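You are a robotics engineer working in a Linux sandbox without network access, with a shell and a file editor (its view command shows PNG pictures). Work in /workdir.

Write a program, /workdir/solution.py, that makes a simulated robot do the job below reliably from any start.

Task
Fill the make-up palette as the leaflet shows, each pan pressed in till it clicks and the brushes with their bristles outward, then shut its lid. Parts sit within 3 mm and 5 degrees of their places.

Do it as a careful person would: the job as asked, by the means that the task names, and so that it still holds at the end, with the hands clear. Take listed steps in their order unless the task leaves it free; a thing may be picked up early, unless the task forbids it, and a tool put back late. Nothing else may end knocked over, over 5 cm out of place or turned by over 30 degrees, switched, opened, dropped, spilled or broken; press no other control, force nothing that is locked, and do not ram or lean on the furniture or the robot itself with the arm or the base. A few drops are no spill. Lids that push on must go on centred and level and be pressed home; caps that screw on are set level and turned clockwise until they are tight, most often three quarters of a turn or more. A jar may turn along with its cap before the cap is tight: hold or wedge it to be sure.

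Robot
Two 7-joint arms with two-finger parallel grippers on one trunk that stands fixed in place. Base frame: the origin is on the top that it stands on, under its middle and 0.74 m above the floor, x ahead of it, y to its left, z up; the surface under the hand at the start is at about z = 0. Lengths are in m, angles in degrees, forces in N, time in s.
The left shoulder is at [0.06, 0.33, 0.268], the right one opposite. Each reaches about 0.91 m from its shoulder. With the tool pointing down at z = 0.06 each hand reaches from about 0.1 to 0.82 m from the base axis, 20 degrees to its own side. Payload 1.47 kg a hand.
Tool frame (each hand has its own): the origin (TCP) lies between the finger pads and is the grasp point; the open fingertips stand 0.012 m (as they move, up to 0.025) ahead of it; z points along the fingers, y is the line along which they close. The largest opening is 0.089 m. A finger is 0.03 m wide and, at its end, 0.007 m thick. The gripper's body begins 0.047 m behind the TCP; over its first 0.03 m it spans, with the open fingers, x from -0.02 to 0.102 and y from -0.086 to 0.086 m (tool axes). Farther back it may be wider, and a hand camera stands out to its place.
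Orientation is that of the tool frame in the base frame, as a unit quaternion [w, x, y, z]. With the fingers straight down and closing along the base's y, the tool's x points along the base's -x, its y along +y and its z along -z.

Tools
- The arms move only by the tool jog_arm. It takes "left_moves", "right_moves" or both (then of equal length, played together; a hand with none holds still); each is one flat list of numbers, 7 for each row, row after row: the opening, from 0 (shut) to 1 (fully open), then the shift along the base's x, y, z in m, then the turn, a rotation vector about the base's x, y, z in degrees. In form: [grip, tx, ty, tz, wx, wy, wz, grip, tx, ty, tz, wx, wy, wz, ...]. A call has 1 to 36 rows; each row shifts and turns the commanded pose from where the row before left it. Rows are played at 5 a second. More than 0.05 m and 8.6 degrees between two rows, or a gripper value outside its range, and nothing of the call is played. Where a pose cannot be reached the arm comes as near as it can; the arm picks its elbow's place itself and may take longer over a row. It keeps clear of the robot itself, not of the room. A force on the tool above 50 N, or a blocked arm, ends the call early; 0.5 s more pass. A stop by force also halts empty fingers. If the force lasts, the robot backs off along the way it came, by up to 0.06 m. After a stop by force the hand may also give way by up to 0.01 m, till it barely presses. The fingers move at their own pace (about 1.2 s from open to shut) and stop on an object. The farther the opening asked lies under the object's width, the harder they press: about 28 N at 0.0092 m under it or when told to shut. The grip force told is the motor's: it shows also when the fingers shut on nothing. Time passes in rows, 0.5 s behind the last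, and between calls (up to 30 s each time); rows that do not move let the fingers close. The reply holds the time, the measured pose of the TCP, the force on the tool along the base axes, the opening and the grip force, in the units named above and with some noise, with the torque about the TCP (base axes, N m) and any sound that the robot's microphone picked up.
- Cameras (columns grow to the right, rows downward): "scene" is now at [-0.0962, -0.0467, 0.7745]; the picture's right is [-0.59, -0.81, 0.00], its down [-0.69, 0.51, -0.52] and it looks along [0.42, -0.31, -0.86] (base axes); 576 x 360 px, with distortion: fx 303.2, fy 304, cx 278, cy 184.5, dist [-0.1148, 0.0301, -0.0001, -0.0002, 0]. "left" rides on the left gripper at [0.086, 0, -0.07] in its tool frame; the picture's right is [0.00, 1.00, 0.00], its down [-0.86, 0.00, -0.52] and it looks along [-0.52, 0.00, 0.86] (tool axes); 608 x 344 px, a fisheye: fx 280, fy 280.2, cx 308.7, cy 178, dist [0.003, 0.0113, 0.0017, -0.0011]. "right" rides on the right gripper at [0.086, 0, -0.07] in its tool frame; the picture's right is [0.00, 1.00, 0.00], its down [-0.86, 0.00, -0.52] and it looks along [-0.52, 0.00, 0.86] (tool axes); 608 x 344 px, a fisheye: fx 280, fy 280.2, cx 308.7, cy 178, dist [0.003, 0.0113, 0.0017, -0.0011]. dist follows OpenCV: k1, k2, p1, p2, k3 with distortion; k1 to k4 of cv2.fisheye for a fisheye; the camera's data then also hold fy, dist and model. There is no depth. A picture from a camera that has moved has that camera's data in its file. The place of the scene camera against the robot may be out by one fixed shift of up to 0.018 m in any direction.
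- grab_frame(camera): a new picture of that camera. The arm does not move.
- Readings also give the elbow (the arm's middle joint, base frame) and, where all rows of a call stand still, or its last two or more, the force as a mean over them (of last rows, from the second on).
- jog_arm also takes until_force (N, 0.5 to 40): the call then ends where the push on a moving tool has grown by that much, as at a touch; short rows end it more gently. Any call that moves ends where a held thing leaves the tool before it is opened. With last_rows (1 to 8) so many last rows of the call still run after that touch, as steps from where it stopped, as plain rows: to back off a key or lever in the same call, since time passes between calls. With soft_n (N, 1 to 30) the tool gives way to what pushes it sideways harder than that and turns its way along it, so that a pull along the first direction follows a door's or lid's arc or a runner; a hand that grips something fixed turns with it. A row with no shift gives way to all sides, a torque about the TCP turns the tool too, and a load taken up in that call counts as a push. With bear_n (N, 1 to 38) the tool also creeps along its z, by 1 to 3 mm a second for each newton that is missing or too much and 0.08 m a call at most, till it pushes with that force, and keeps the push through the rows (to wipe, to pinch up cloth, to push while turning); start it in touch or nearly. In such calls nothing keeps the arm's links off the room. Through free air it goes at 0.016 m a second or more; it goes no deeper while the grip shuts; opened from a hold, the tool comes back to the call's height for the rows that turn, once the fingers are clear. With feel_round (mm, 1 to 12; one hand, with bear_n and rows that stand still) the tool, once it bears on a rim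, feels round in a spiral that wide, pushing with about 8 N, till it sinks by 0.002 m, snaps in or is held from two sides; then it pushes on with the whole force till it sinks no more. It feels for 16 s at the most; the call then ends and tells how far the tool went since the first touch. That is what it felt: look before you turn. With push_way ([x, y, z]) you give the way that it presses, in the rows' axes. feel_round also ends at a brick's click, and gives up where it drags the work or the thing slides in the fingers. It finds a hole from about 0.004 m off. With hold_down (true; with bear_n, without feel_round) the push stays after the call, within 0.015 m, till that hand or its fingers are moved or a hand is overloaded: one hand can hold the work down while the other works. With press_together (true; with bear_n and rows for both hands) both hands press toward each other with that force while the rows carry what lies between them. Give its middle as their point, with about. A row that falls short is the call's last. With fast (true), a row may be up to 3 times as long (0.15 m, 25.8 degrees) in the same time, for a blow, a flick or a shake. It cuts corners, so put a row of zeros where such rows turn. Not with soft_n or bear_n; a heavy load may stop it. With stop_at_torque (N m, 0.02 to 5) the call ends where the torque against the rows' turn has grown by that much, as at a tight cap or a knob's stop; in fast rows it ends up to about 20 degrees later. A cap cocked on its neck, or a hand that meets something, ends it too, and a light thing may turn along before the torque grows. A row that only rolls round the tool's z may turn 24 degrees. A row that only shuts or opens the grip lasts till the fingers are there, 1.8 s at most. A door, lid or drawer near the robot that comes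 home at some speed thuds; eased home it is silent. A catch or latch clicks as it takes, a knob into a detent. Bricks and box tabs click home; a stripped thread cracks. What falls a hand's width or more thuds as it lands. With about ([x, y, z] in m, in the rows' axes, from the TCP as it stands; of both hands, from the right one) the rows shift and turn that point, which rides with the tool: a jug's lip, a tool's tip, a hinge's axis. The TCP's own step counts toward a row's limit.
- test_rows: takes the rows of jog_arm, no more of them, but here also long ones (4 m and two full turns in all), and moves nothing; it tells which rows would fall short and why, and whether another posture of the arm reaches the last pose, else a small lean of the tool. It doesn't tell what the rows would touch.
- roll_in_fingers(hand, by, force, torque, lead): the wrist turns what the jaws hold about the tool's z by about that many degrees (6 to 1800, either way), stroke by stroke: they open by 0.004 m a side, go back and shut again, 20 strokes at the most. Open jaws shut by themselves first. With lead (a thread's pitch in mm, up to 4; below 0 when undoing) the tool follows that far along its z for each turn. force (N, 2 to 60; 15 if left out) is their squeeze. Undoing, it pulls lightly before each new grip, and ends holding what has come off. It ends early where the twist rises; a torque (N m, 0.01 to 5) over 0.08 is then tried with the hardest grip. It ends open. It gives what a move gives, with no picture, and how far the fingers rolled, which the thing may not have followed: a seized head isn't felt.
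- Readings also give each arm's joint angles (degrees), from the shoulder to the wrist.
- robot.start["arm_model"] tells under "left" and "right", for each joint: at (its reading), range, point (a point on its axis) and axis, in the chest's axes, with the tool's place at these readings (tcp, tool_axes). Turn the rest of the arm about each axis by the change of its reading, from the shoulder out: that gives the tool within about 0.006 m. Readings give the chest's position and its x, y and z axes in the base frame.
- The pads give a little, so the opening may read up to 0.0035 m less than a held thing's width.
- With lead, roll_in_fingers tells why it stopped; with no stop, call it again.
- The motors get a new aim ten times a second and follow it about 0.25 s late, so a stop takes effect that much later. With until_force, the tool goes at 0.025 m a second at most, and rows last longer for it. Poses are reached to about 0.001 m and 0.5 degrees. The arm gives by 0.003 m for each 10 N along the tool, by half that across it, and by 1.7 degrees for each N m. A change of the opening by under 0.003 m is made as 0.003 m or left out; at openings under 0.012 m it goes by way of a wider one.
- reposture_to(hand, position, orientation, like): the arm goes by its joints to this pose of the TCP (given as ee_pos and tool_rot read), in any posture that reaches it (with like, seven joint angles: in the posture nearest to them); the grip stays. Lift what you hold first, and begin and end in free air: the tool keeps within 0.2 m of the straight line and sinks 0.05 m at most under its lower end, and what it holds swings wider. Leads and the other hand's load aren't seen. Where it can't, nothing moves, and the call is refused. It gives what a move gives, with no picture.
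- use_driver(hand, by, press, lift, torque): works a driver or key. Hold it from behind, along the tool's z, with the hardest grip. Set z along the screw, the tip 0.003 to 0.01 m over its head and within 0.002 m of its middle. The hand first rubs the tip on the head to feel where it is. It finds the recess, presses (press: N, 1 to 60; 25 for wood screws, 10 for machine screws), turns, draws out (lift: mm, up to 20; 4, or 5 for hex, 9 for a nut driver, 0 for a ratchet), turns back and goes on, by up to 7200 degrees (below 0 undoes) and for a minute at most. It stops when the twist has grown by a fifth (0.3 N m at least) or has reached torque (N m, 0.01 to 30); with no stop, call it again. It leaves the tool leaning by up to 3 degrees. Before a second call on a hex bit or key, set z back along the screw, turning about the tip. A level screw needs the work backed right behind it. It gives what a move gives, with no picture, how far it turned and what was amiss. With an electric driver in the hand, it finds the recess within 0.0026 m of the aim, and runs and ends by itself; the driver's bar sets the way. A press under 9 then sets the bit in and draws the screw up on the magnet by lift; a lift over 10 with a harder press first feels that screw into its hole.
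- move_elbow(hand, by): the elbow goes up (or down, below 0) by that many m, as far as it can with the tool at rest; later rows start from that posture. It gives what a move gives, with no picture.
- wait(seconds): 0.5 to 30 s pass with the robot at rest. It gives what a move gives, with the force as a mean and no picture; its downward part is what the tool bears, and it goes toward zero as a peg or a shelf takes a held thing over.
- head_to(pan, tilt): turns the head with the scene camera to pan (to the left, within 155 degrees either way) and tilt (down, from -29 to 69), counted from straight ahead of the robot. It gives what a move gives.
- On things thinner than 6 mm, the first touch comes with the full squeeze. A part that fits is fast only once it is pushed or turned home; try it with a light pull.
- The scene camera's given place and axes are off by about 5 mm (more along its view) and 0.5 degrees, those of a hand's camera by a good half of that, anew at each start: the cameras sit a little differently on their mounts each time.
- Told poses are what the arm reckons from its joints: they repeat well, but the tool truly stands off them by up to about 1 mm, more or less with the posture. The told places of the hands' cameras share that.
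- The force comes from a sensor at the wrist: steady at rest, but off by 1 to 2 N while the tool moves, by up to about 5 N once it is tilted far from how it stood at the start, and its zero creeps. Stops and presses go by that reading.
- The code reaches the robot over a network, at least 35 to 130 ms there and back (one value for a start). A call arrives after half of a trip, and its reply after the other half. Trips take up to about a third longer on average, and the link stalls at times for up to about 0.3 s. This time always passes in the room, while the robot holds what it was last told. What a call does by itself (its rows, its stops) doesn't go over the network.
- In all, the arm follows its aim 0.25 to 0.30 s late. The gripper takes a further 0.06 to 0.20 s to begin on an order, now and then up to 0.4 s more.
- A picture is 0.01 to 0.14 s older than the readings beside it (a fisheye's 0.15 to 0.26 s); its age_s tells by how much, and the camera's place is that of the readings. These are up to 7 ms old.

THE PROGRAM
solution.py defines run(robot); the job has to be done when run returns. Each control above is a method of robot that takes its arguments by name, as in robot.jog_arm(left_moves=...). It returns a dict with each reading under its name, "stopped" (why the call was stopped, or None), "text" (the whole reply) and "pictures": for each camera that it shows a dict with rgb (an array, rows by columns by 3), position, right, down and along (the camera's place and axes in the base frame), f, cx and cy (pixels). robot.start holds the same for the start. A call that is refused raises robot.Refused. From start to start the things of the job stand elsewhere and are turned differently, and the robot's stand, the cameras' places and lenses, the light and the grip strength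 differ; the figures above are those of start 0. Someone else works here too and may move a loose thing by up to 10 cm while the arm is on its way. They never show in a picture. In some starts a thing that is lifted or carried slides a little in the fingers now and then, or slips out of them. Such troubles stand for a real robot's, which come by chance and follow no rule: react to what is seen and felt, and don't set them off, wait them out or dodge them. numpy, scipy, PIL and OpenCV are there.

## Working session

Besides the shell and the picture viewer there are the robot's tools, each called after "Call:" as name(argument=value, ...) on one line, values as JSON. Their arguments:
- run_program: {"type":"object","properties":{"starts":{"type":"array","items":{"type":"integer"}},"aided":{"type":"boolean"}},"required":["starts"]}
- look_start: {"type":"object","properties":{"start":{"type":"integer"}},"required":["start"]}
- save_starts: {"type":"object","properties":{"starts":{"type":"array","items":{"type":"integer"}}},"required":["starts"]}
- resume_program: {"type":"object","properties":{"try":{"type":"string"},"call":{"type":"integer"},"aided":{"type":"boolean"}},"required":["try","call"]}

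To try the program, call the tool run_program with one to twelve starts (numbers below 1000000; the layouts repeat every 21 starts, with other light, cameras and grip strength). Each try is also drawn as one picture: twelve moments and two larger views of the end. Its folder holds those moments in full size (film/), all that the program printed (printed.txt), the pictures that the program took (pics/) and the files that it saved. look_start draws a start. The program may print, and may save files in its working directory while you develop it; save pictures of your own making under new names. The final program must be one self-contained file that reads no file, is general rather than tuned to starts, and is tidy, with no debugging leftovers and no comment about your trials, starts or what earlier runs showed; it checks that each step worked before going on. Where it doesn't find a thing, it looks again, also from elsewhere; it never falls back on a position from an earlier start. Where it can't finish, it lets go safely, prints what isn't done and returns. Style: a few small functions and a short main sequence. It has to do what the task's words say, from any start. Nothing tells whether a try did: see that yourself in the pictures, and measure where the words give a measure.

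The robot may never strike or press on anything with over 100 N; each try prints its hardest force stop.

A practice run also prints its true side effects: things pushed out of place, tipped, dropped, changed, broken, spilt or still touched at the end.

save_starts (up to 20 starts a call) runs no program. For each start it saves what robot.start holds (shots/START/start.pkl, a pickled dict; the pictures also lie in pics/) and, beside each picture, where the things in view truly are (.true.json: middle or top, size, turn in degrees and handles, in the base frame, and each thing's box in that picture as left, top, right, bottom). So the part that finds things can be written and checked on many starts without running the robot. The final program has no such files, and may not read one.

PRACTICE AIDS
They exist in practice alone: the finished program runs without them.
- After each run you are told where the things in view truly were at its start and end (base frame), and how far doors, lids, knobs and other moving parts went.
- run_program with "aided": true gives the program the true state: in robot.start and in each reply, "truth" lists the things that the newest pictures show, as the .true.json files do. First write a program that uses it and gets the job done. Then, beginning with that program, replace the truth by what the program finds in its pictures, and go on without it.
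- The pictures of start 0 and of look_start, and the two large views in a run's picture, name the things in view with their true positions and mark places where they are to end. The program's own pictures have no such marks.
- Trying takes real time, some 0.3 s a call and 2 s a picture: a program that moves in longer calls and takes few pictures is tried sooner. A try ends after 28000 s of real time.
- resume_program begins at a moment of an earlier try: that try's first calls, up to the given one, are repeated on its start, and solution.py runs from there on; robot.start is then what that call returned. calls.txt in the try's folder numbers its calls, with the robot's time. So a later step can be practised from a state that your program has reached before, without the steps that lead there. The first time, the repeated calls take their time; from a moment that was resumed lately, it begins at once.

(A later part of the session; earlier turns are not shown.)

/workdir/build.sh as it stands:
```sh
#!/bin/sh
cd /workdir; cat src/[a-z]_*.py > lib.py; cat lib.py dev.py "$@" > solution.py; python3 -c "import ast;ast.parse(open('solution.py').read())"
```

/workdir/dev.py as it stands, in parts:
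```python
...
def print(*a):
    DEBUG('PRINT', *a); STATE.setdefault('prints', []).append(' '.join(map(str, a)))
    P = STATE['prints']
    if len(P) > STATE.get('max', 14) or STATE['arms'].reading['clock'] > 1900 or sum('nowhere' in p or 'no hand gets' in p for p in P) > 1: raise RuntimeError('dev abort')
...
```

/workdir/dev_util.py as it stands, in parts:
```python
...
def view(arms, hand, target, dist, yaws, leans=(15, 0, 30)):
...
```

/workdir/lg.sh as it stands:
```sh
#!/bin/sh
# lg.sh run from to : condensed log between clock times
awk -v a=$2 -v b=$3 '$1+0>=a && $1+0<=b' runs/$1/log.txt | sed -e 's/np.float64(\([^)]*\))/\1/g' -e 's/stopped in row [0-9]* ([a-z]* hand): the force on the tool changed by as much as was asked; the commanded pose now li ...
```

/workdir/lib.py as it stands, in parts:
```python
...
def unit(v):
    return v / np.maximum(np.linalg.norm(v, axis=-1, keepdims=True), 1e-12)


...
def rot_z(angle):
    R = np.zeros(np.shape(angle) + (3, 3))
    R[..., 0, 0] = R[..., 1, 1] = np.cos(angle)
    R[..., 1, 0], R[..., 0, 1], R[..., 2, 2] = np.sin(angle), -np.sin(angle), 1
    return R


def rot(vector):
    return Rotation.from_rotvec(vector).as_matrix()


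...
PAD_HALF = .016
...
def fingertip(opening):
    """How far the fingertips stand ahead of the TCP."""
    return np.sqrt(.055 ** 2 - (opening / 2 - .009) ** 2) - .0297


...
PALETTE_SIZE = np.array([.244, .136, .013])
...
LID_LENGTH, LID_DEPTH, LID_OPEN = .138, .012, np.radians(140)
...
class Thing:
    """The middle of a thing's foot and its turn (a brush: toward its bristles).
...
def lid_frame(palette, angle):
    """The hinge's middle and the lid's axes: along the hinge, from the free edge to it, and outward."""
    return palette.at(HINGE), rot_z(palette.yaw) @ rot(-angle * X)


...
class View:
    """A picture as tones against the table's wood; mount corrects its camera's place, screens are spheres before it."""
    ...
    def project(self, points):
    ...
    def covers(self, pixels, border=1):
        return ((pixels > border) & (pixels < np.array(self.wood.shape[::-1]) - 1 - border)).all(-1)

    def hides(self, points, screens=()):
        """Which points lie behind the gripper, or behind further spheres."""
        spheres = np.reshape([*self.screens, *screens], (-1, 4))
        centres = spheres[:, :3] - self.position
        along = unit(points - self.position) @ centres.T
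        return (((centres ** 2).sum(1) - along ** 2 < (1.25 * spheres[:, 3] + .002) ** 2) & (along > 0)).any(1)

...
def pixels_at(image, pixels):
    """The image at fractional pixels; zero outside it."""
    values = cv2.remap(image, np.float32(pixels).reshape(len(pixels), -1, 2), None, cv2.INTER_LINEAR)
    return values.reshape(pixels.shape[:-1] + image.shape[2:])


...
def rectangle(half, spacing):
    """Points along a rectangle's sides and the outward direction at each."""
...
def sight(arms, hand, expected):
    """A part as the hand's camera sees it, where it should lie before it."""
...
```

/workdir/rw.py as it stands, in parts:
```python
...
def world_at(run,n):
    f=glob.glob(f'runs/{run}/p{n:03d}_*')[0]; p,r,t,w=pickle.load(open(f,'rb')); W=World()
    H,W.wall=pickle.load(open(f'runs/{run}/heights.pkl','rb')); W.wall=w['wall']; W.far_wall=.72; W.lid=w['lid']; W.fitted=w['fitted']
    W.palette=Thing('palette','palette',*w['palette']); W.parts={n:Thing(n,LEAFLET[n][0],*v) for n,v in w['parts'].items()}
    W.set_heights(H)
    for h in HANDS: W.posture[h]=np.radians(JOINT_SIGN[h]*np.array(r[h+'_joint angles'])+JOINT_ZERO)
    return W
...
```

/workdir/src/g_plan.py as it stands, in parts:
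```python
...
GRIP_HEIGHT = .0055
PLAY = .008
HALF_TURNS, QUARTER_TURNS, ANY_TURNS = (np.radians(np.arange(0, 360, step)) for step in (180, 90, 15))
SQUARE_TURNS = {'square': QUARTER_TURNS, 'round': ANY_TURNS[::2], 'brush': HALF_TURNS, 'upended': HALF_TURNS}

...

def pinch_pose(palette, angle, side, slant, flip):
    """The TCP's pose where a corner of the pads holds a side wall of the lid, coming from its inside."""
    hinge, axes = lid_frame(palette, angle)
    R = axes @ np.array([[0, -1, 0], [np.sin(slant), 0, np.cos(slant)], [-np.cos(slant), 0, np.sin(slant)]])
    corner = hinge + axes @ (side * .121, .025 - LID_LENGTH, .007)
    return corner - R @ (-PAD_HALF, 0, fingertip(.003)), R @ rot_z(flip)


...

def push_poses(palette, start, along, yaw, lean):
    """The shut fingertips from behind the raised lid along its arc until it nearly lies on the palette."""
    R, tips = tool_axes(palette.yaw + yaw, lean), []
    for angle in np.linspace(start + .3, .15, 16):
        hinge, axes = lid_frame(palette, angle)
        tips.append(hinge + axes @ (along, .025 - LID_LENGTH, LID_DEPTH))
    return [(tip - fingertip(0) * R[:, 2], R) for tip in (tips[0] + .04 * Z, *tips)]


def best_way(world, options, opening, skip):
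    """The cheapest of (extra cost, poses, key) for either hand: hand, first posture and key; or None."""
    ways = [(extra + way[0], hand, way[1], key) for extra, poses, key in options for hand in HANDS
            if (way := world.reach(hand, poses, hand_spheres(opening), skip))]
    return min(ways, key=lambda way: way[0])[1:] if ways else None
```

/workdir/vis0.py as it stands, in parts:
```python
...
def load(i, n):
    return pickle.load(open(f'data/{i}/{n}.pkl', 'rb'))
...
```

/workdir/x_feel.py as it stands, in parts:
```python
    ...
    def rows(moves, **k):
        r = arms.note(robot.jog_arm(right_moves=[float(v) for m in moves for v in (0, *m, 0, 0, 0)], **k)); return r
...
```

View /tmp/d.png

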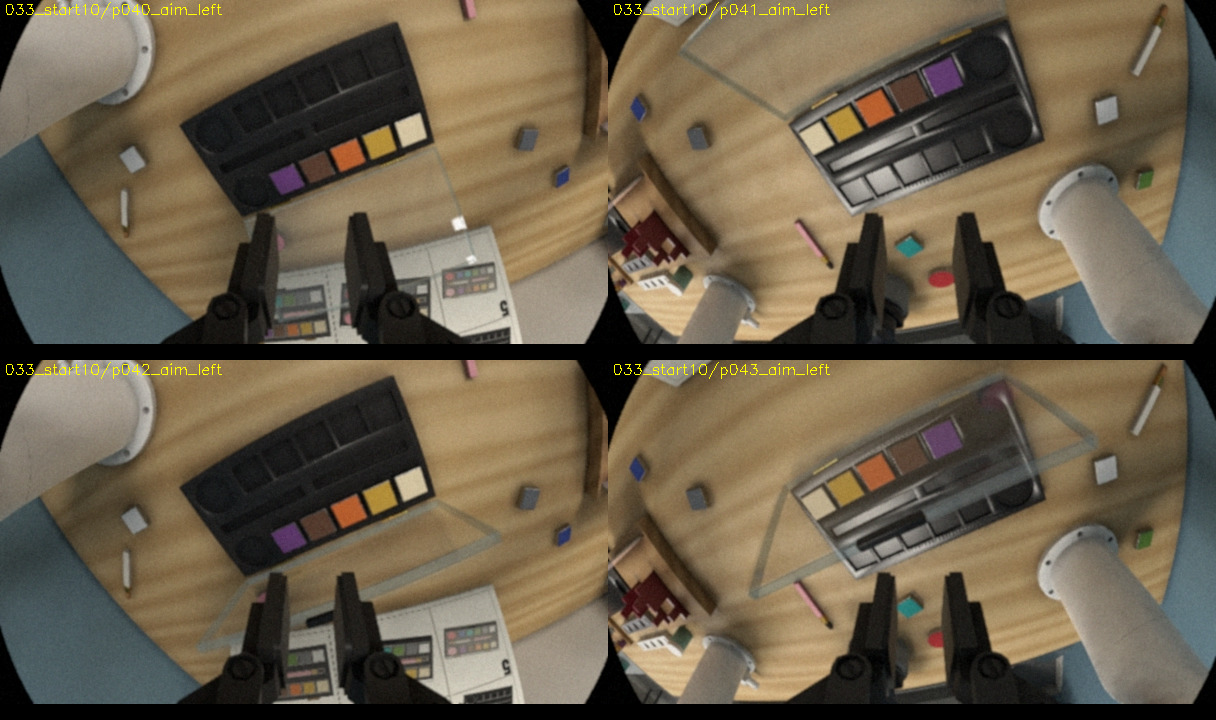

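```bash
cd /workdir && ./lg.sh 033_start8 940 1200 200 | grep -v "hop" | head -60; cat rw.py; cat runs/033_start8/printed.txt | tail -3
```

```text
 941.9 jog left 3 None {'step': 0.002, uf: 24} p [0.1772, -0.2469, 0.0466] off [ 1.1 -6.9 19.9] F [0.4, 0.1, 2.4] w 0.0 {'stopped': "FSTOP", 'heard': 'snap', 'stopped in row 22 (left hand)': "the forc
 941.9 press poppy -1.3 1
 943.4 jog left 4 0.03 {} p [0.1761, -0.2225, 0.1139] off [ 0.1 1. -0.7] F [0.5, 0.0, 1.6] w 0.03 
 944.6 look 82 press_home left
 944.6 palette [ 0.2122 -0.1435 0.0009] 273.18 err [0.2 1.5 0.9] 0.2 all 0.75 share 0.64
 944.6 plan pink brush None None
 950.7 look 83 aim left
 958.2 look 84 aim left
 958.2 palette [ 2.120e-01 -1.431e-01 -1.000e-04] 273.28 err [ 0. 1.9 -0.1] 0.3 all 0.84 share 0.82
 958.2 palette [ 2.120e-01 -1.431e-01 -1.000e-04] 273.28 err [ 0. 1.9 -0.1] 0.3 all 0.84 share 0.82
 963.2 strayed to [-73, 4, 1, 80, 0, 76, 39] 
 965.7 strayed to [-70, 1, -4, 82, 0, 80, 128] 
 968.1 look 85 aim left
 975.6 look 86 aim left
 975.6 palette [ 2.119e-01 -1.432e-01 -1.000e-04] 273.27 err [-0.1 1.8 -0.1] 0.3 all 0.83 share 0.82
 975.6 palette [ 2.120e-01 -1.432e-01 -1.000e-04] 273.27 err [-0. 1.8 -0.1] 0.3 all 0.83 share 0.82
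 977.7 jog left 0 0.02 {} p [0.2296, -0.1503, 0.2118] off F [0.3, -0.2, 0.1] w 0.0201 
 983.0 lid left (-1, 0.4886921905584123, 0.0) 2.443460952792061 1.832595714594046
 985.1 jog left 2 None {uf: 4} p [0.36, -0.0138, 0.1099] off [-0.3 -0.3 0.7] F [1.1, -1.1, 1.1] w 0.0201 
 986.5 jog left 0 0 {} p [0.3598, -0.0138, 0.1097] off F [0.3, -1.5, 1.0] w 0.003 
 988.5 jog left 7 None {} p [0.2892, -0.0175, 0.1408] off [-0.6 0.1 -0.1] F [0.7, 0.2, -0.4] w 0.0027 
 988.5 lid held True 0.0027 None [0.7, 0.2, -0.4]
 989.6 jog left 0 0.02 {} p [0.2892, -0.0175, 0.1407] off F [0.1, 0.5, 0.3] w 0.0201 
 990.4 jog left 1 None {} p [0.2823, -0.0176, 0.1746] off [ 0.4 0.4 -0.4] F [0.7, 0.8, 0.0] w 0.0201 
 993.7 look 87 aim left
1003.0 look 88 aim left
1003.0 palette [ 2.118e-01 -1.425e-01 -2.000e-04] 273.92 err [-0.2 1.5 -0.2] -0.1 all 0.88 share 0.84
1003.0 palette [ 2.118e-01 -1.425e-01 -2.000e-04] 273.92 err [-0.2 1.5 -0.2] -0.1 all 0.88 share 0.84
1006.5 strayed to [-65, 3, -8, 74, 2, 70, 13] 
1009.5 strayed to [-61, 1, -13, 81, 0, 80, 127] 
1012.5 look 89 aim left
1020.3 look 90 aim left
1020.3 palette [ 0.212 -0.1425 0. ] 273.92 err [-0. 1.5 0. ] -0.1 all 0.83 share 0.81
1020.3 palette [ 0.212 -0.1425 0. ] 273.92 err [-0. 1.5 0. ] -0.1 all 0.83 share 0.81
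1028.3 strayed to [-92, 4, 18, 65, -1, 61, 128] 
1029.5 look 91 aim left
1037.9 look 92 aim left
1037.9 palette [ 0.2118 -0.1423 -0.0003] 273.94 err [-0.2 1.7 -0.3] -0.1 all 0.82 share 0.81
1037.9 palette [ 0.2118 -0.1423 -0.0003] 273.93 err [-0.2 1.7 -0.3] -0.1 all 0.82 share 0.82
1040.7 lid left (-1, 0.4886921905584123, 3.141592653589793) 1.832595714594046 1.5271630954950384
1042.8 jog left 2 None {uf: 4} p [0.2879, -0.0159, 0.1413] off [-0.3 -0.1 0.4] F [0.4, 0.3, 0.4] w 0.0201 
1044.2 jog left 0 0 {} p [0.288, -0.0159, 0.1409] off F [0.3, 0.5, 0.5] w 0.0027 
1045.5 jog left 4 None {} p [0.249, -0.0188, 0.1393] off [-0.1 -0.3 -0.1] F [0.8, 1.7, -0.3] w 0.0027 
1045.5 lid held True 0.0027 None [0.8, 1.7, -0.3]
1046.7 jog left 0 0.02 {} p [0.2489, -0.0193, 0.1396] off F [0.5, 1.2, -0.3] w 0.0201 
1047.4 jog left 1 None {} p [0.2314, -0.0192, 0.1691] off [ 0. 0.5 -0.5] F [0.8, 1.2, -0.3] w 0.0201 
1053.9 strayed to [-82, 1, 8, 81, 0, 80, 127] 
1056.2 look 93 aim left
1064.0 look 94 aim left
1064.0 palette [ 0.2109 -0.1415 -0.0003] 274.55 err [-0.1 2.5 -0.3] -0.4 all 0.81 share 0.78
1064.0 palette [ 0.2109 -0.1415 -0.0003] 274.56 err [-0.1 2.5 -0.3] -0.4 all 0.81 share 0.78
1072.1 look 95 aim left
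1080.5 look 96 aim left
1080.5 palette [ 0.2108 -0.1417 -0. ] 274.55 err [-0.2 2.3 -0. ] -0.4 all 0.87 share 0.84
1080.5 palette [ 0.2108 -0.1417 -0. ] 274.55 err [-0.2 2.3 -0. ] -0.5 all 0.87 share 0.84
1080.5 PRINT no hand gets at the lid
1080.5 plan pink brush None None
1089.0 strayed to [-87, 1, 13, 81, 0, 80, 127] 
1091.4 look 97 aim left
1099.8 look 98 aim left
from vis0 import *
import time
def world_at(run,n):
    f=glob.glob(f'runs/{run}/p{n:03d}_*')[0]; p,r,t,w=pickle.load(open(f,'rb')); W=World()
    H,W.wall=pickle.load(open(f'runs/{run}/heights.pkl','rb')); W.wall=w['wall']; W.far_wall=.72; W.lid=w['lid']; W.fitted=w['fitted']
    W.palette=Thing('palette','palette',*w['palette']); W.parts={n:Thing(n,LEAFLET[n][0],*v) for n,v in w['parts'].items()}
    W.set_heights(H)
    for h in HANDS: W.posture[h]=np.radians(JOINT_SIGN[h]*np.array(r[h+'_joint angles'])+JOINT_ZERO)
    return W
deg=lambda q:np.degrees(q).round().astype(int).tolist()

1 mishaps; no hand gets at the lid
real 1731 cpu 133 MB 1282 clock 1099.8 pics 98
```

```bash
cd /workdir && python3 -c "
import pickle
d=pickle.load(open('runs/033_start10/p043_aim_left.pkl','rb'))
for t in d[2]: 
    if 'pan' not in t['name']: print(t)
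"; for r in 1 17 9 14; do echo == $r; python3 sm.py 033_start$r -q | grep '!' | cut -c1-330; done
```

```text
{'name': 'make-up palette', 'centre': [0.234, -0.162, 0.007], 'size': [0.244, 0.136, 0.013], 'yaw': -84.0, 'tilt': 0, 'foot_top_z': [0.0, 0.013]}
{'name': 'pink eye brush', 'centre': [0.126, 0.04, 0.005], 'size': [0.1, 0.01, 0.01], 'yaw': 178.0, 'tilt': 0, 'foot_top_z': [0.0, 0.01]}
{'name': 'white eye brush', 'centre': [0.257, -0.458, 0.005], 'size': [0.1, 0.01, 0.01], 'yaw': -44.0, 'tilt': 0, 'foot_top_z': [0.0, 0.01]}
{'name': 'make-up palette lid', 'centre': [0.292, -0.157, 0.083], 'handles': [[0.27, -0.159, 0.153]], 'moves': 'turns', 'axis': [-0.1, 1.0, 0.0], 'pivot': [0.303, -0.156, 0.013], 'now': 73.3, 'shut_open': [0.0, 140.0]}
== 1
 !right noway
217 copper R0 0 1.7 !fingers did not get hold of copper P(-0.1 3.5 0.8 0.71) T0 note found copper square err [-0.1 0.1 0. ] 0.7
259 copper R0 180 1.6 P(0.3 3.4 0.4 0.94) t5.0 note rub 4.6 11.9 t6.6 note rub 3.0 2.0 !copper does not meet its well !copper slipped out T180 note found copper square stray flipped err [-1.1 0.7 
613 frost None None note drag frost right [0. 0.05 0. ] [-0.39 -0.59 -0.7 !right noway !right noway T0 note found frost square err [-0.2 0.5 0. ] -0.4
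955 navy R15 180 1.6 t5.9 note rub 2.8 5.2 t4.8 note rub 2.7 6.4 !navy does not meet its well
1254 white brush R0 0 0.8 t0.3 p-0.4/0 lid left 1 0.69 3.14 2.44 1.57 lid held True 0.00 None [0.0 1.0 -0.7] shut click [-0.5 1.0 0.4] [ 0.23 -0.05 0.02] !The palette is filled and shut.
== 17
382 frost None None note aside frost right 30 1.7 [ 0.2 -0.1 0. ] !fingers did not get hold of frost T0 note found frost square err [-0.1 1.2 0. ] 0.4
791 white brush R0 180 1.9 t1.1 p-0.3/0 lid right 1 0.48 0.0 2.44 1.57 lid held True 0.00 None [-0.1 0.1 -1.6] shut click [-0.4 0.8 1.6] [ 0.21 -0.45 0.02] !The palette is filled and shut.
== 9
337 cocoa R0 0 1.5 !cocoa slipped out T0 note found cocoa square err [-0.1 0.9 0. ] -0.5
541 petal L0 180 0.9 !fingers did not get hold of petal T0 note found petal round err [0.2 1.7 0. ] 0.0
780 moss R0 0 0.2 t7.2 note rub 5.3 5.5 t5.5 note rub 5.2 8.0 !moss does not meet its well
1115 white brush R-15 0 1.2 !white brush is not where it was T0 note found white brush brush err [0.9 0.9 0. ] -1.0
1247 white brush None None note aside white brush right 30 2.1 [ 0.4 -0.04 0. ] !white brush slipped out T0 note found white brush brush err [0.9 0.3 0. ] 0.3
1346 white brush R0 0 1.4 !white brush slipped out T0 note found white brush brush err [-0.4 3.4 0. ] -0.1
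1385 white brush R0 180 1.3 s(0. 2.4) t1.5 p-0.2/0 P(-0.3 2.9 0.1 0.82) P(-0.3 2.9 0.1 0.82) lid right -1 0.95 3.14 2.44 1.57 lid held True 0.00 None [-2.2 -1.6 -2.5] P(-0.5 2.9 -0.4 0.79) P(-0.5 2.9 -0.4 0.79) shut click [-0.6 -1.7 0.2] [ 0.31 -0.15 0.02] !The palette is filled and shut.
== 14
190 copper R45 180 2.7 t4.0 note rub 3.9 11.2 t4.1 note rub 3.9 11.5 !copper does not meet its well
503 lagoon None None note aside lagoon right -15 1.2 [ 0.3 -0.33 0. ] !fingers did not get hold of lagoon T0 note found lagoon square err [-0.5 -0.3 0. ] -0.4
607 navy R15 180 1.8 !navy slipped out T0 note found navy square err [-0.1 -0.4 0. ] 0.2
946 white brush L0 180 1.7 t1.9 p-0.3/0 lid left -1 0.95 0.0 2.44 1.57 lid held True 0.00 None [0.0 0.2 -1.5] shut click [-0.3 -0.1 1.1] [ 0.23 -0.12 0.02] !The palette is filled and shut.
```

```bash
cd /workdir && cat vis0.py | head -40; cat > t70.py <<'E'
from vis0 import *
import sys
def lid_outline():
    points, outward = rectangle(np.array([PALETTE_SIZE[0], LID_LENGTH]) / 2, .004)
    keep = (outward[:, 1] < .5) & (points[:,1]<.04)
    return points[keep] - (0, LID_LENGTH / 2, 0), outward[keep]
def score(view, palette, angle):
    hinge, axes = lid_frame(palette, angle)
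    points, outward = lid_outline()
    tot=[]
    for depth in (0, LID_DEPTH):
        P = hinge + (points + depth * Z) @ axes.T
        px = view.project(P)
        n = unit(view.project(P + 1e-3 * np.cross(Z, outward) @ axes.T) - px) @ [[0, 1], [-1, 0]]
        prof = pixels_at(view.tone, px[:, None] + np.array([-1.5, 1.5])[:, None] * n[:, None])
        d = np.linalg.norm(prof[:, 0] - prof[:, 1], axis=1)
        ok = view.covers(px, 4) & ~view.hides(P)
        tot.append(np.where(ok, np.minimum(d, .15), .05))
    return np.mean(tot)
A=np.radians(np.arange(0,143,1.))
if __name__=='__main__':
  for run in sys.argv[1:]:
    fs=sorted(glob.glob(f'runs/{run}/p*_aim_*.pkl')); prev=None
    for f in fs:
        p,r,t,w=pickle.load(open(f,'rb')); n=int(f.split('/')[-1][1:4])
        lid=[x for x in t or [] if x['name'].endswith('lid')]; pal=[x for x in t or [] if x['name']=='make-up palette']
        if not lid or not pal or w['palette'] is None or n<21: prev=None; continue
        v=View(p,w['mount'],w['screens'])
        P=Thing('palette','palette',np.r_[pal[0]['centre'][:2],0],np.radians(pal[0]['yaw']))
        s=np.array([score(v,P,a) for a in A])
        if prev and prev[0]==n-1 and prev[2]==lid[0]['now']:
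            S=(s+prev[1])/2; b=S.argmax(); far=abs(A-A[b])>.15
            print(run,n,'true',lid[0]['now'],'est %.0f'%np.degrees(A[b]),'%.3f second %.3f at %.0f'%(S[b],S[far].max(),np.degrees(A[far][S[far].argmax()]))); prev=None
        else: prev=(n,s,lid[0]['now'])
E
python3 t70.py 033_start8 033_start1 033_start17 033_start9 033_start14 033_start10
```

```text
from lib import *
import pickle, glob, os
def load(i, n):
    return pickle.load(open(f'data/{i}/{n}.pkl', 'rb'))
def things(T):
    out = {}
    for t in (T.values() if isinstance(T, dict) else T):
        n = t['name']
        if 'size' not in t: continue
        yaw = np.radians(t.get('yaw', 0)); foot = np.array([*t['centre'][:2], t['foot_top_z'][0]]); k = n.split()[0]
        if n == 'make-up palette': out['palette'] = Thing('palette', 'palette', foot, yaw)
        elif n.endswith('eye brush'): out[k + ' brush'] = Thing(k + ' brush', 'brush', foot, yaw)
        elif k in LEAFLET and n.endswith(' pan'): out[k] = Thing(k, LEAFLET[k][0], foot, yaw)
    return out
def raw(i): return pickle.load(open(f'data/{i}/truth.pkl', 'rb'))
def truth(i): return things(raw(i))
def views(i, *pats):
    return [View(pickle.load(open(f, 'rb'))[0]) for p in pats for f in sorted(glob.glob(f'data/{i}/{p}.pkl'))]
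def mont(ims, cols, out='pics/m.png'):
    ims = list(ims)
    while len(ims) % cols: ims.append(np.zeros_like(ims[0]))
    cv2.imwrite(out, np.vstack([np.hstack(ims[k:k + cols]) for k in range(0, len(ims), cols)]))
def calibrated(i):
    """All views of a layout with mounts: name -> (view, truth of that picture)."""
    f = f'data/{i}/mounts.pkl'
    if not os.path.exists(f):
        M = {}
        for h in HANDS:
            V = views(i, f'cal_{h}?', f'{h}?'); fit_palette(V, truth(i)['palette'], (12, 8, 4, 2), True); M[h] = V[0].mount
        pickle.dump(M, open(f, 'wb'))
    M = pickle.load(open(f, 'rb')); out = {}
    for f in sorted(glob.glob(f'data/{i}/*.pkl')):
        n = os.path.basename(f)[:-4]
        if n in ('truth', 'H', 'mounts'): continue
        p, r, t = pickle.load(open(f, 'rb'))
        out[n] = View(p, M['left'] if 'left' in n else M['right'] if 'right' in n else np.zeros(6)), things(t)
    return out
def tool(r,h):
    w,*xyz=r[h+'_tool_rot']; return np.array(r[h+'_ee_pos']),Rotation.from_quat([*xyz,w]).as_matrix()
def shot(f,mount=None):
033_start8 22 true 140.0 est 0 0.116 second 0.083 at 140
033_start8 24 true 89.3 est 0 0.112 second 0.086 at 89
033_start8 28 true 89.3 est 0 0.112 second 0.094 at 90
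033_start8 30 true 139.9 est 0 0.113 second 0.070 at 141
033_start8 54 true 140.0 est 0 0.116 second 0.070 at 140
033_start8 56 true 88.9 est 0 0.116 second 0.092 at 89
033_start8 60 true 88.9 est 0 0.120 second 0.087 at 89
033_start8 62 true 139.7 est 0 0.122 second 0.069 at 139
033_start8 84 true 140.0 est 0 0.119 second 0.077 at 137
033_start8 86 true 140.0 est 0 0.119 second 0.076 at 138
033_start8 88 true 106.0 est 0 0.121 second 0.079 at 106
033_start8 90 true 106.0 est 0 0.119 second 0.076 at 106
033_start8 92 true 106.0 est 0 0.120 second 0.074 at 106
033_start8 94 true 89.5 est 0 0.118 second 0.083 at 90
033_start8 96 true 89.5 est 0 0.124 second 0.082 at 90
033_start8 98 true 89.5 est 0 0.124 second 0.084 at 90
033_start1 29 true 140.0 est 138 0.102 second 0.069 at 129
033_start1 31 true 140.0 est 138 0.079 second 0.075 at 0
033_start1 36 true 140.0 est 0 0.112 second 0.071 at 138
033_start1 38 true 140.0 est 139 0.093 second 0.076 at 0
033_start1 40 true 140.0 est 0 0.095 second 0.088 at 139
033_start1 45 true 140.0 est 1 0.095 second 0.073 at 139
033_start1 62 true 140.0 est 0 0.086 second 0.073 at 21
033_start1 87 true 140.0 est 0 0.114 second 0.073 at 141
033_start1 105 true 140.0 est 0 0.119 second 0.073 at 141
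033_start1 107 true 91.8 est 0 0.117 second 0.078 at 91
033_start17 39 true 140.0 est 0 0.116 second 0.085 at 138
033_start17 41 true 90.0 est 1 0.117 second 0.099 at 90
033_start17 44 true 90.0 est 90 0.074 second 0.066 at 121
033_start17 46 true 90.0 est 0 0.107 second 0.086 at 90
033_start17 48 true 90.0 est 1 0.118 second 0.093 at 90
033_start17 50 true 139.0 est 0 0.117 second 0.083 at 137
033_start17 55 true 139.4 est 0 0.115 second 0.085 at 138
033_start17 60 true 140.0 est 0 0.117 second 0.087 at 139
033_start17 80 true 140.0 est 0 0.117 second 0.088 at 139
033_start17 82 true 91.4 est 0 0.116 second 0.092 at 91
033_start9 22 true 140.0 est 0 0.112 second 0.095 at 138
033_start9 24 true 89.7 est 0 0.115 second 0.099 at 89
033_start9 28 true 89.7 est 0 0.115 second 0.099 at 89
033_start9 30 true 139.5 est 0 0.118 second 0.084 at 138
033_start9 54 true 140.0 est 0 0.113 second 0.082 at 139
033_start9 56 true 89.0 est 0 0.112 second 0.094 at 88
033_start9 60 true 89.0 est 0 0.112 second 0.093 at 88
033_start9 62 true 139.7 est 0 0.117 second 0.081 at 138
033_start9 72 true 140.0 est 0 0.122 second 0.080 at 137
033_start9 74 true 89.0 est 0 0.115 second 0.095 at 88
033_start9 78 true 89.0 est 0 0.115 second 0.098 at 88
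033_start9 80 true 140.0 est 0 0.119 second 0.083 at 139
033_start9 92 true 140.0 est 1 0.117 second 0.078 at 139
033_start9 97 true 140.0 est 0 0.121 second 0.086 at 138
033_start9 99 true 89.3 est 0 0.124 second 0.099 at 89
033_start9 103 true 89.3 est 0 0.125 second 0.095 at 90
033_start9 105 true 139.2 est 0 0.120 second 0.082 at 139
033_start9 120 true 140.0 est 139 0.060 second 0.050 at 0
033_start9 122 true 140.0 est 0 0.085 second 0.080 at 139
033_start9 124 true 140.0 est 0 0.119 second 0.082 at 140
033_start9 126 true 88.6 est 0 0.119 second 0.098 at 88
033_start9 128 true 88.6 est 87 0.081 second 0.075 at 0
033_start9 130 true 88.6 est 2 0.087 second 0.079 at 88
033_start9 133 true 88.6 est 87 0.078 second 0.063 at 0
033_start9 135 true 88.6 est 87 0.105 second 0.104 at 2
033_start9 139 true 88.6 est 0 0.121 second 0.097 at 88
033_start9 141 true 140.0 est 0 0.121 second 0.082 at 139
033_start9 144 true 140.0 est 1 0.119 second 0.084 at 10
033_start9 146 true 140.0 est 139 0.113 second 0.113 at 0
033_start9 151 true 140.0 est 0 0.110 second 0.084 at 139
033_start9 153 true 91.5 est 0 0.119 second 0.087 at 91
033_start14 32 true 140.0 est 0 0.109 second 0.081 at 139
033_start14 55 true 140.0 est 0 0.107 second 0.077 at 140
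033_start14 57 true 89.2 est 0 0.108 second 0.086 at 89
033_start14 60 true 89.2 est 88 0.088 second 0.078 at 0
033_start14 62 true 89.2 est 0 0.119 second 0.084 at 57
033_start14 65 true 138.9 est 0 0.111 second 0.081 at 137
033_start14 71 true 140.0 est 0 0.109 second 0.076 at 37
033_start14 81 true 140.0 est 0 0.105 second 0.074 at 141
033_start14 83 true 89.4 est 0 0.104 second 0.093 at 89
033_start14 87 true 89.2 est 0 0.105 second 0.091 at 89
033_start14 89 true 139.3 est 0 0.106 second 0.075 at 139
033_start14 94 true 140.0 est 0 0.119 second 0.073 at 15
033_start14 96 true 140.0 est 138 0.097 second 0.089 at 1
033_start14 101 true 140.0 est 0 0.104 second 0.074 at 141
033_start14 103 true 91.0 est 0 0.113 second 0.088 at 91
033_start10 29 true 140.0 est 0 0.102 second 0.075 at 138
033_start10 31 true 140.0 est 0 0.101 second 0.096 at 139
033_start10 41 true 140.0 est 0 0.116 second 0.081 at 140
033_start10 43 true 73.3 est 0 0.115 second 0.093 at 72
033_start10 47 true 73.3 est 0 0.114 second 0.088 at 72
033_start10 49 true 73.3 est 0 0.111 second 0.093 at 73
033_start10 51 true 73.3 est 0 0.112 second 0.095 at 73
033_start10 53 true 73.3 est 0 0.116 second 0.101 at 72
033_start10 55 true 73.3 est 0 0.116 second 0.098 at 72
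033_start10 57 true 73.3 est 0 0.116 second 0.101 at 72
033_start10 59 true 73.3 est 0 0.115 second 0.099 at 72
033_start10 61 true 73.3 est 0 0.115 second 0.098 at 72
033_start10 63 true 73.3 est 0 0.115 second 0.099 at 72
033_start10 65 true 73.3 est 0 0.112 second 0.086 at 73
033_start10 67 true 73.3 est 0 0.111 second 0.086 at 73
033_start10 69 true 73.3 est 0 0.114 second 0.100 at 72
033_start10 71 true 73.3 est 0 0.116 second 0.101 at 72
033_start10 73 true 73.3 est 0 0.116 second 0.101 at 72
033_start10 75 true 73.3 est 0 0.114 second 0.099 at 72
033_start10 77 true 73.3 est 0 0.115 second 0.097 at 72
033_start10 79 true 73.3 est 0 0.115 second 0.100 at 72
033_start10 81 true 73.3 est 0 0.115 second 0.099 at 72
033_start10 83 true 73.3 est 0 0.115 second 0.099 at 72
033_start10 85 true 73.3 est 0 0.115 second 0.100 at 72
033_start10 87 true 73.3 est 0 0.115 second 0.097 at 72
033_start10 89 true 73.3 est 0 0.115 second 0.099 at 72
033_start10 91 true 73.3 est 0 0.114 second 0.099 at 72
033_start10 93 true 73.3 est 0 0.114 second 0.098 at 72
033_start10 95 true 73.3 est 0 0.115 second 0.098 at 72
```

```bash
cd /workdir && cat > t71.py <<'E'
from t70 import *
A=np.radians(np.arange(45,143,1.)); rows=[]
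for run in sorted(os.listdir('runs')):
    if run<'025': continue
    fs=sorted(glob.glob(f'runs/{run}/p*_aim_*.pkl')); prev=None
    for f in fs:
        try: p,r,t,w=pickle.load(open(f,'rb'))
        except Exception as e: continue
        n=int(f.split('/')[-1][1:4])
        lid=[x for x in t or [] if x['name'].endswith('lid')]; pal=[x for x in t or [] if x['name']=='make-up palette']
        if not lid or not pal or w['palette'] is None or n<13: prev=None; continue
        v=View(p,w['mount'],w.get('screens',()))
        P=Thing('palette','palette',np.r_[pal[0]['centre'][:2],0],np.radians(pal[0]['yaw']))
        if np.linalg.norm(v.project(P.foot)-(304,200))>90: prev=None; continue
        s=np.array([score(v,P,a) for a in A])
        if prev and prev[0]==n-1 and prev[2]==lid[0]['now']:
            S=(s+prev[1])/2; b=S.argmax(); far=abs(A-A[b])>.15
            rows.append((run,n,lid[0]['now'],np.degrees(A[b]),S[b],S[far].max(),np.median(S))); prev=None
        else: prev=(n,s,lid[0]['now'])
print(len(rows))
for r in rows:
    if abs(r[2]-r[3])>3.5 or r[4]-r[5]<.005: print(r[0],r[1],np.round(r[2:],3))
e=np.array([(r[2],r[3]-r[2]) for r in rows])
for lo,hi in((0,80),(80,120),(120,141)):
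    m=(e[:,0]>lo)&(e[:,0]<=hi); print(lo,hi,m.sum(),np.percentile(e[m,1],[5,50,95]).round(1))
E
python3 t71.py
```

```text
273
027_start1 14 [1.40e+02 1.42e+02 7.60e-02 7.20e-02 5.70e-02]
027_start3 20 [1.40e+02 1.35e+02 9.80e-02 8.30e-02 6.50e-02]
027_start6 144 [1.40e+02 1.35e+02 8.50e-02 5.90e-02 4.90e-02]
027_start6 176 [1.40e+02 1.42e+02 8.30e-02 7.80e-02 5.00e-02]
027_start7 16 [1.40e+02 1.31e+02 8.80e-02 8.70e-02 5.40e-02]
027_start7 20 [1.40e+02 1.34e+02 8.50e-02 7.10e-02 5.30e-02]
027_start7 91 [1.40e+02 1.41e+02 7.90e-02 7.70e-02 5.30e-02]
030_start0 14 [1.40e+02 1.42e+02 8.80e-02 8.40e-02 5.80e-02]
030_start1 14 [1.40e+02 1.42e+02 6.50e-02 6.20e-02 5.00e-02]
030_start1 20 [1.40e+02 1.22e+02 7.70e-02 7.50e-02 5.60e-02]
030_start2 18 [1.40e+02 1.36e+02 7.30e-02 6.30e-02 4.80e-02]
030_start3 16 [1.4e+02 1.4e+02 9.5e-02 9.2e-02 5.6e-02]
030_start3 65 [1.40e+02 1.32e+02 7.40e-02 6.60e-02 5.20e-02]
030_start7 16 [1.40e+02 1.35e+02 1.01e-01 9.30e-02 5.90e-02]
031_start7 16 [1.40e+02 1.34e+02 1.01e-01 9.50e-02 5.80e-02]
031_start9 20 [1.40e+02 1.38e+02 8.70e-02 8.50e-02 6.20e-02]
032_start12 20 [1.4e+02 4.6e+01 8.1e-02 8.0e-02 5.5e-02]
032_start7 16 [1.40e+02 1.32e+02 1.01e-01 9.30e-02 5.90e-02]
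033_start1 20 [1.40e+02 1.29e+02 7.90e-02 7.40e-02 5.80e-02]
033_start10 16 [1.4e+02 4.5e+01 8.1e-02 7.9e-02 5.7e-02]
033_start10 18 [1.40e+02 1.35e+02 7.10e-02 6.10e-02 5.50e-02]
033_start9 20 [1.40e+02 1.38e+02 8.60e-02 8.50e-02 6.20e-02]
0 80 26 [-1.3 -1.3 -0.3]
80 120 38 [-1.  -0.1  0.5]
120 141 209 [-5.  0.  2.]
```

```bash
cd /workdir && cat >> src/f_find.py <<'E'


def edge_strength(view, points, ways):
    """How clearly edges run through points in these ways, up to a limit; middling where they are out of sight."""
    pixels = view.project(points)
    across = 1.5 * unit(view.project(points + 1e-3 * ways) - pixels) @ [[0, 1], [-1, 0]]
    change = np.linalg.norm(pixels_at(view.tone, pixels + across) - pixels_at(view.tone, pixels - across), axis=1)
    return np.where(view.covers(pixels, 4) & ~view.hides(points), np.minimum(change, .15), .05).mean()


def find_lid(views, palette, expected):
    """The angle at which the rims of the lid's walls suit the views; it is likely to be near the expected one."""
    points, outward = rectangle(np.array([PALETTE_SIZE[0], LID_LENGTH]) / 2, .004)
    points, ways = points[points[:, 1] < .04] - LID_LENGTH / 2 * Y, np.cross(Z, outward[points[:, 1] < .04])

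    def worth(angle):
        hinge, axes = lid_frame(palette, angle)
        return np.mean([edge_strength(view, hinge + (points + depth * Z) @ axes.T, ways @ axes.T)
                        for view in views for depth in (0, LID_DEPTH)]) - .02 * abs(angle - expected)

    angle = max(np.radians(np.arange(45, 141)), key=worth)
    return LID_OPEN if angle > LID_OPEN - .2 else angle
E
python3 - <<'E'
import re
p='/workdir/src/g_plan.py'; s=open(p).read()
a=s.index('def pinch_pose('); b=s.index('def push_poses(')
s=s[:a]+'''def pinches():
    """The TCP's poses in the lid's frame that hold it: over its free edge, or by a side wall from the inside."""
    for side, flip in itertools.product((-1, 1), rot_z(HALF_TURNS)):
        for R in rot_z(np.radians([0, 30, -30])) @ [[-1, 0, 0], [0, 0, 1], [0, 1, 0]]:
            yield (side * .06, .014 - LID_LENGTH, LID_DEPTH / 2) - fingertip(LID_DEPTH) * R[:, 2], R @ flip
        for R in (rot(slant * X) @ [[0, -1, 0], [1, 0, 0], [0, 0, 1]] for slant in np.radians([-50, -62, -35])):
            yield (side * .121, .025 - LID_LENGTH, .007) - R @ (-PAD_HALF, 0, fingertip(.003)), R @ flip


def pinch_poses(palette, start, end, pinch):
    """Up to the lid, along with it from one angle to the other, and off it."""
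    frames = (lid_frame(palette, angle) for angle in np.linspace(start, end, int(abs(end - start) / .1) + 2))
    arc = [(hinge + axes @ pinch[0], axes @ pinch[1]) for hinge, axes in frames]
    before, after = ((p - .035 * R[:, 2], R) for p, R in (arc[0], arc[-1]))
    return [before, *arc, after]


def plan_pinching(world, start, end):
    """The hand, its posture and its pinch for turning the lid from one angle to another; or None."""
    options = [(0, pinch_poses(world.palette, start, end, pinch), pinch) for pinch in pinches()]
    return best_way(world, options, PINCH_OPENING, ['lid'])


'''+s[b:]
s=s.replace("PLAY = .008\n","PLAY = .008\nPINCH_OPENING = .04\n")
open(p,'w').write(s)
E
./build.sh; cat > t72.py <<'E'
from rw import *
s=.6
print(np.abs(rot(-(np.pi/2-s)*X)@[[0,-1,0],[1,0,0],[0,0,1]]-np.array([[0, -1, 0], [np.sin(s), 0, np.cos(s)], [-np.cos(s), 0, np.sin(s)]])).max())
for run,n in (('033_start8',96),('033_start10',47)):
    W=world_at(run,n); P=list(pinches())
    for a,b in ((140,88),(140,72),(140,105),(105,72),(88,72),(88,60),(72,105),(105,140),(72,140)):
        t=time.time(); w=plan_pinching(W,*np.radians([a,b]))
        print(run,a,b,w and (w[0],[i for i,p in enumerate(P) if np.allclose(p[0],w[2][0]) and np.allclose(p[1],w[2][1])]),'%.1f'%(time.time()-t))
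E
python3 t72.py; cat t40.py
```

```text
1.1102230246251565e-16
033_start8 140 88 ('left', [4]) 0.7
033_start8 140 72 None 0.8
033_start8 140 105 ('left', [4]) 0.6
033_start8 105 72 ('left', [6]) 1.8
033_start8 88 72 ('left', [18]) 1.7
033_start8 88 60 ('left', [6]) 1.5
033_start8 72 105 ('left', [18]) 1.6
033_start8 105 140 ('left', [4]) 0.6
033_start8 72 140 None 0.7
033_start10 140 88 ('left', [3]) 0.5
033_start10 140 72 ('left', [4]) 0.6
033_start10 140 105 ('left', [3]) 0.5
033_start10 105 72 ('left', [18]) 1.5
033_start10 88 72 ('left', [18]) 1.4
033_start10 88 60 ('left', [6]) 1.6
033_start10 72 105 ('left', [18]) 1.6
033_start10 105 140 ('left', [3]) 0.5
033_start10 72 140 ('left', [4]) 0.6
# offline feasibility of the whole sequence, with the real decision logic
from feas import *
import lib, types
def desc(p): return '%s%d/%d n%d c%.1f'%(p.take.hand[0].upper(),np.degrees(p.take.lean),np.degrees(p.put.turn),len(p.carry),p.take.cost)
out=[]
def insert(a,p):
    w=a.world; w.posture[p.take.hand]=p.put.posture; w.fitted.append(p.take.part.name); w.move_palette(w.palette)
    if p.cost>3.5 or out[-1][-1]==']': out[-1]+=desc(p)
def move_aside(a,p): a.world.parts[p.put.part.name]=p.put.part; out[-1]+='[aside %s]'%desc(p)
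def turn_lid(a,e): a.world.lid=e; out[-1]+='[lid %d]'%np.degrees(e).round()
def turn_over(a,t): a.world.parts[t.part.name]=replace(t.part,flipped=False); out[-1]+='[turn %s %.1f]'%(t.hand,t.cost)
def drag(a,plan):
    h,_,(P,R),t,sh=plan; out[-1]+='[drag %s %s %d %s]'%(t.name[:3],h,np.degrees(np.arccos(-R[2,2])),sh[:2].round(2))
    if t.name!='palette': a.world.parts[t.name]=replace(t,foot=t.foot+sh)
for f in (insert,move_aside,turn_lid,turn_over,drag): setattr(lib,f.__name__,f)
lib.DEBUG=lambda *a:None
def play(w,names=LEAFLET):
    arms=types.SimpleNamespace(world=w); out.clear(); t0=time.time(); worst=0
    for name in names:
        t=time.time(); out.append(name[:4])
        try:
            for k in range(8):
                if name not in w.fitted: lib.fit_step(arms,name)
        except Failed as e: out[-1]+=' !%s'%e
        if name not in w.fitted: out[-1]+=' FAIL'; w.fitted.append(name); w.move_palette(w.palette)
        worst=max(worst,time.time()-t)
    return 'T%d/%d '%(time.time()-t0,worst)+'; '.join(o for o in out if len(o)>4)
if __name__=='__main__':
  for i in map(int,sys.argv[1:]):
    w=world_of(i); w.far_wall=.72; print(i,play(w),flush=True)
```

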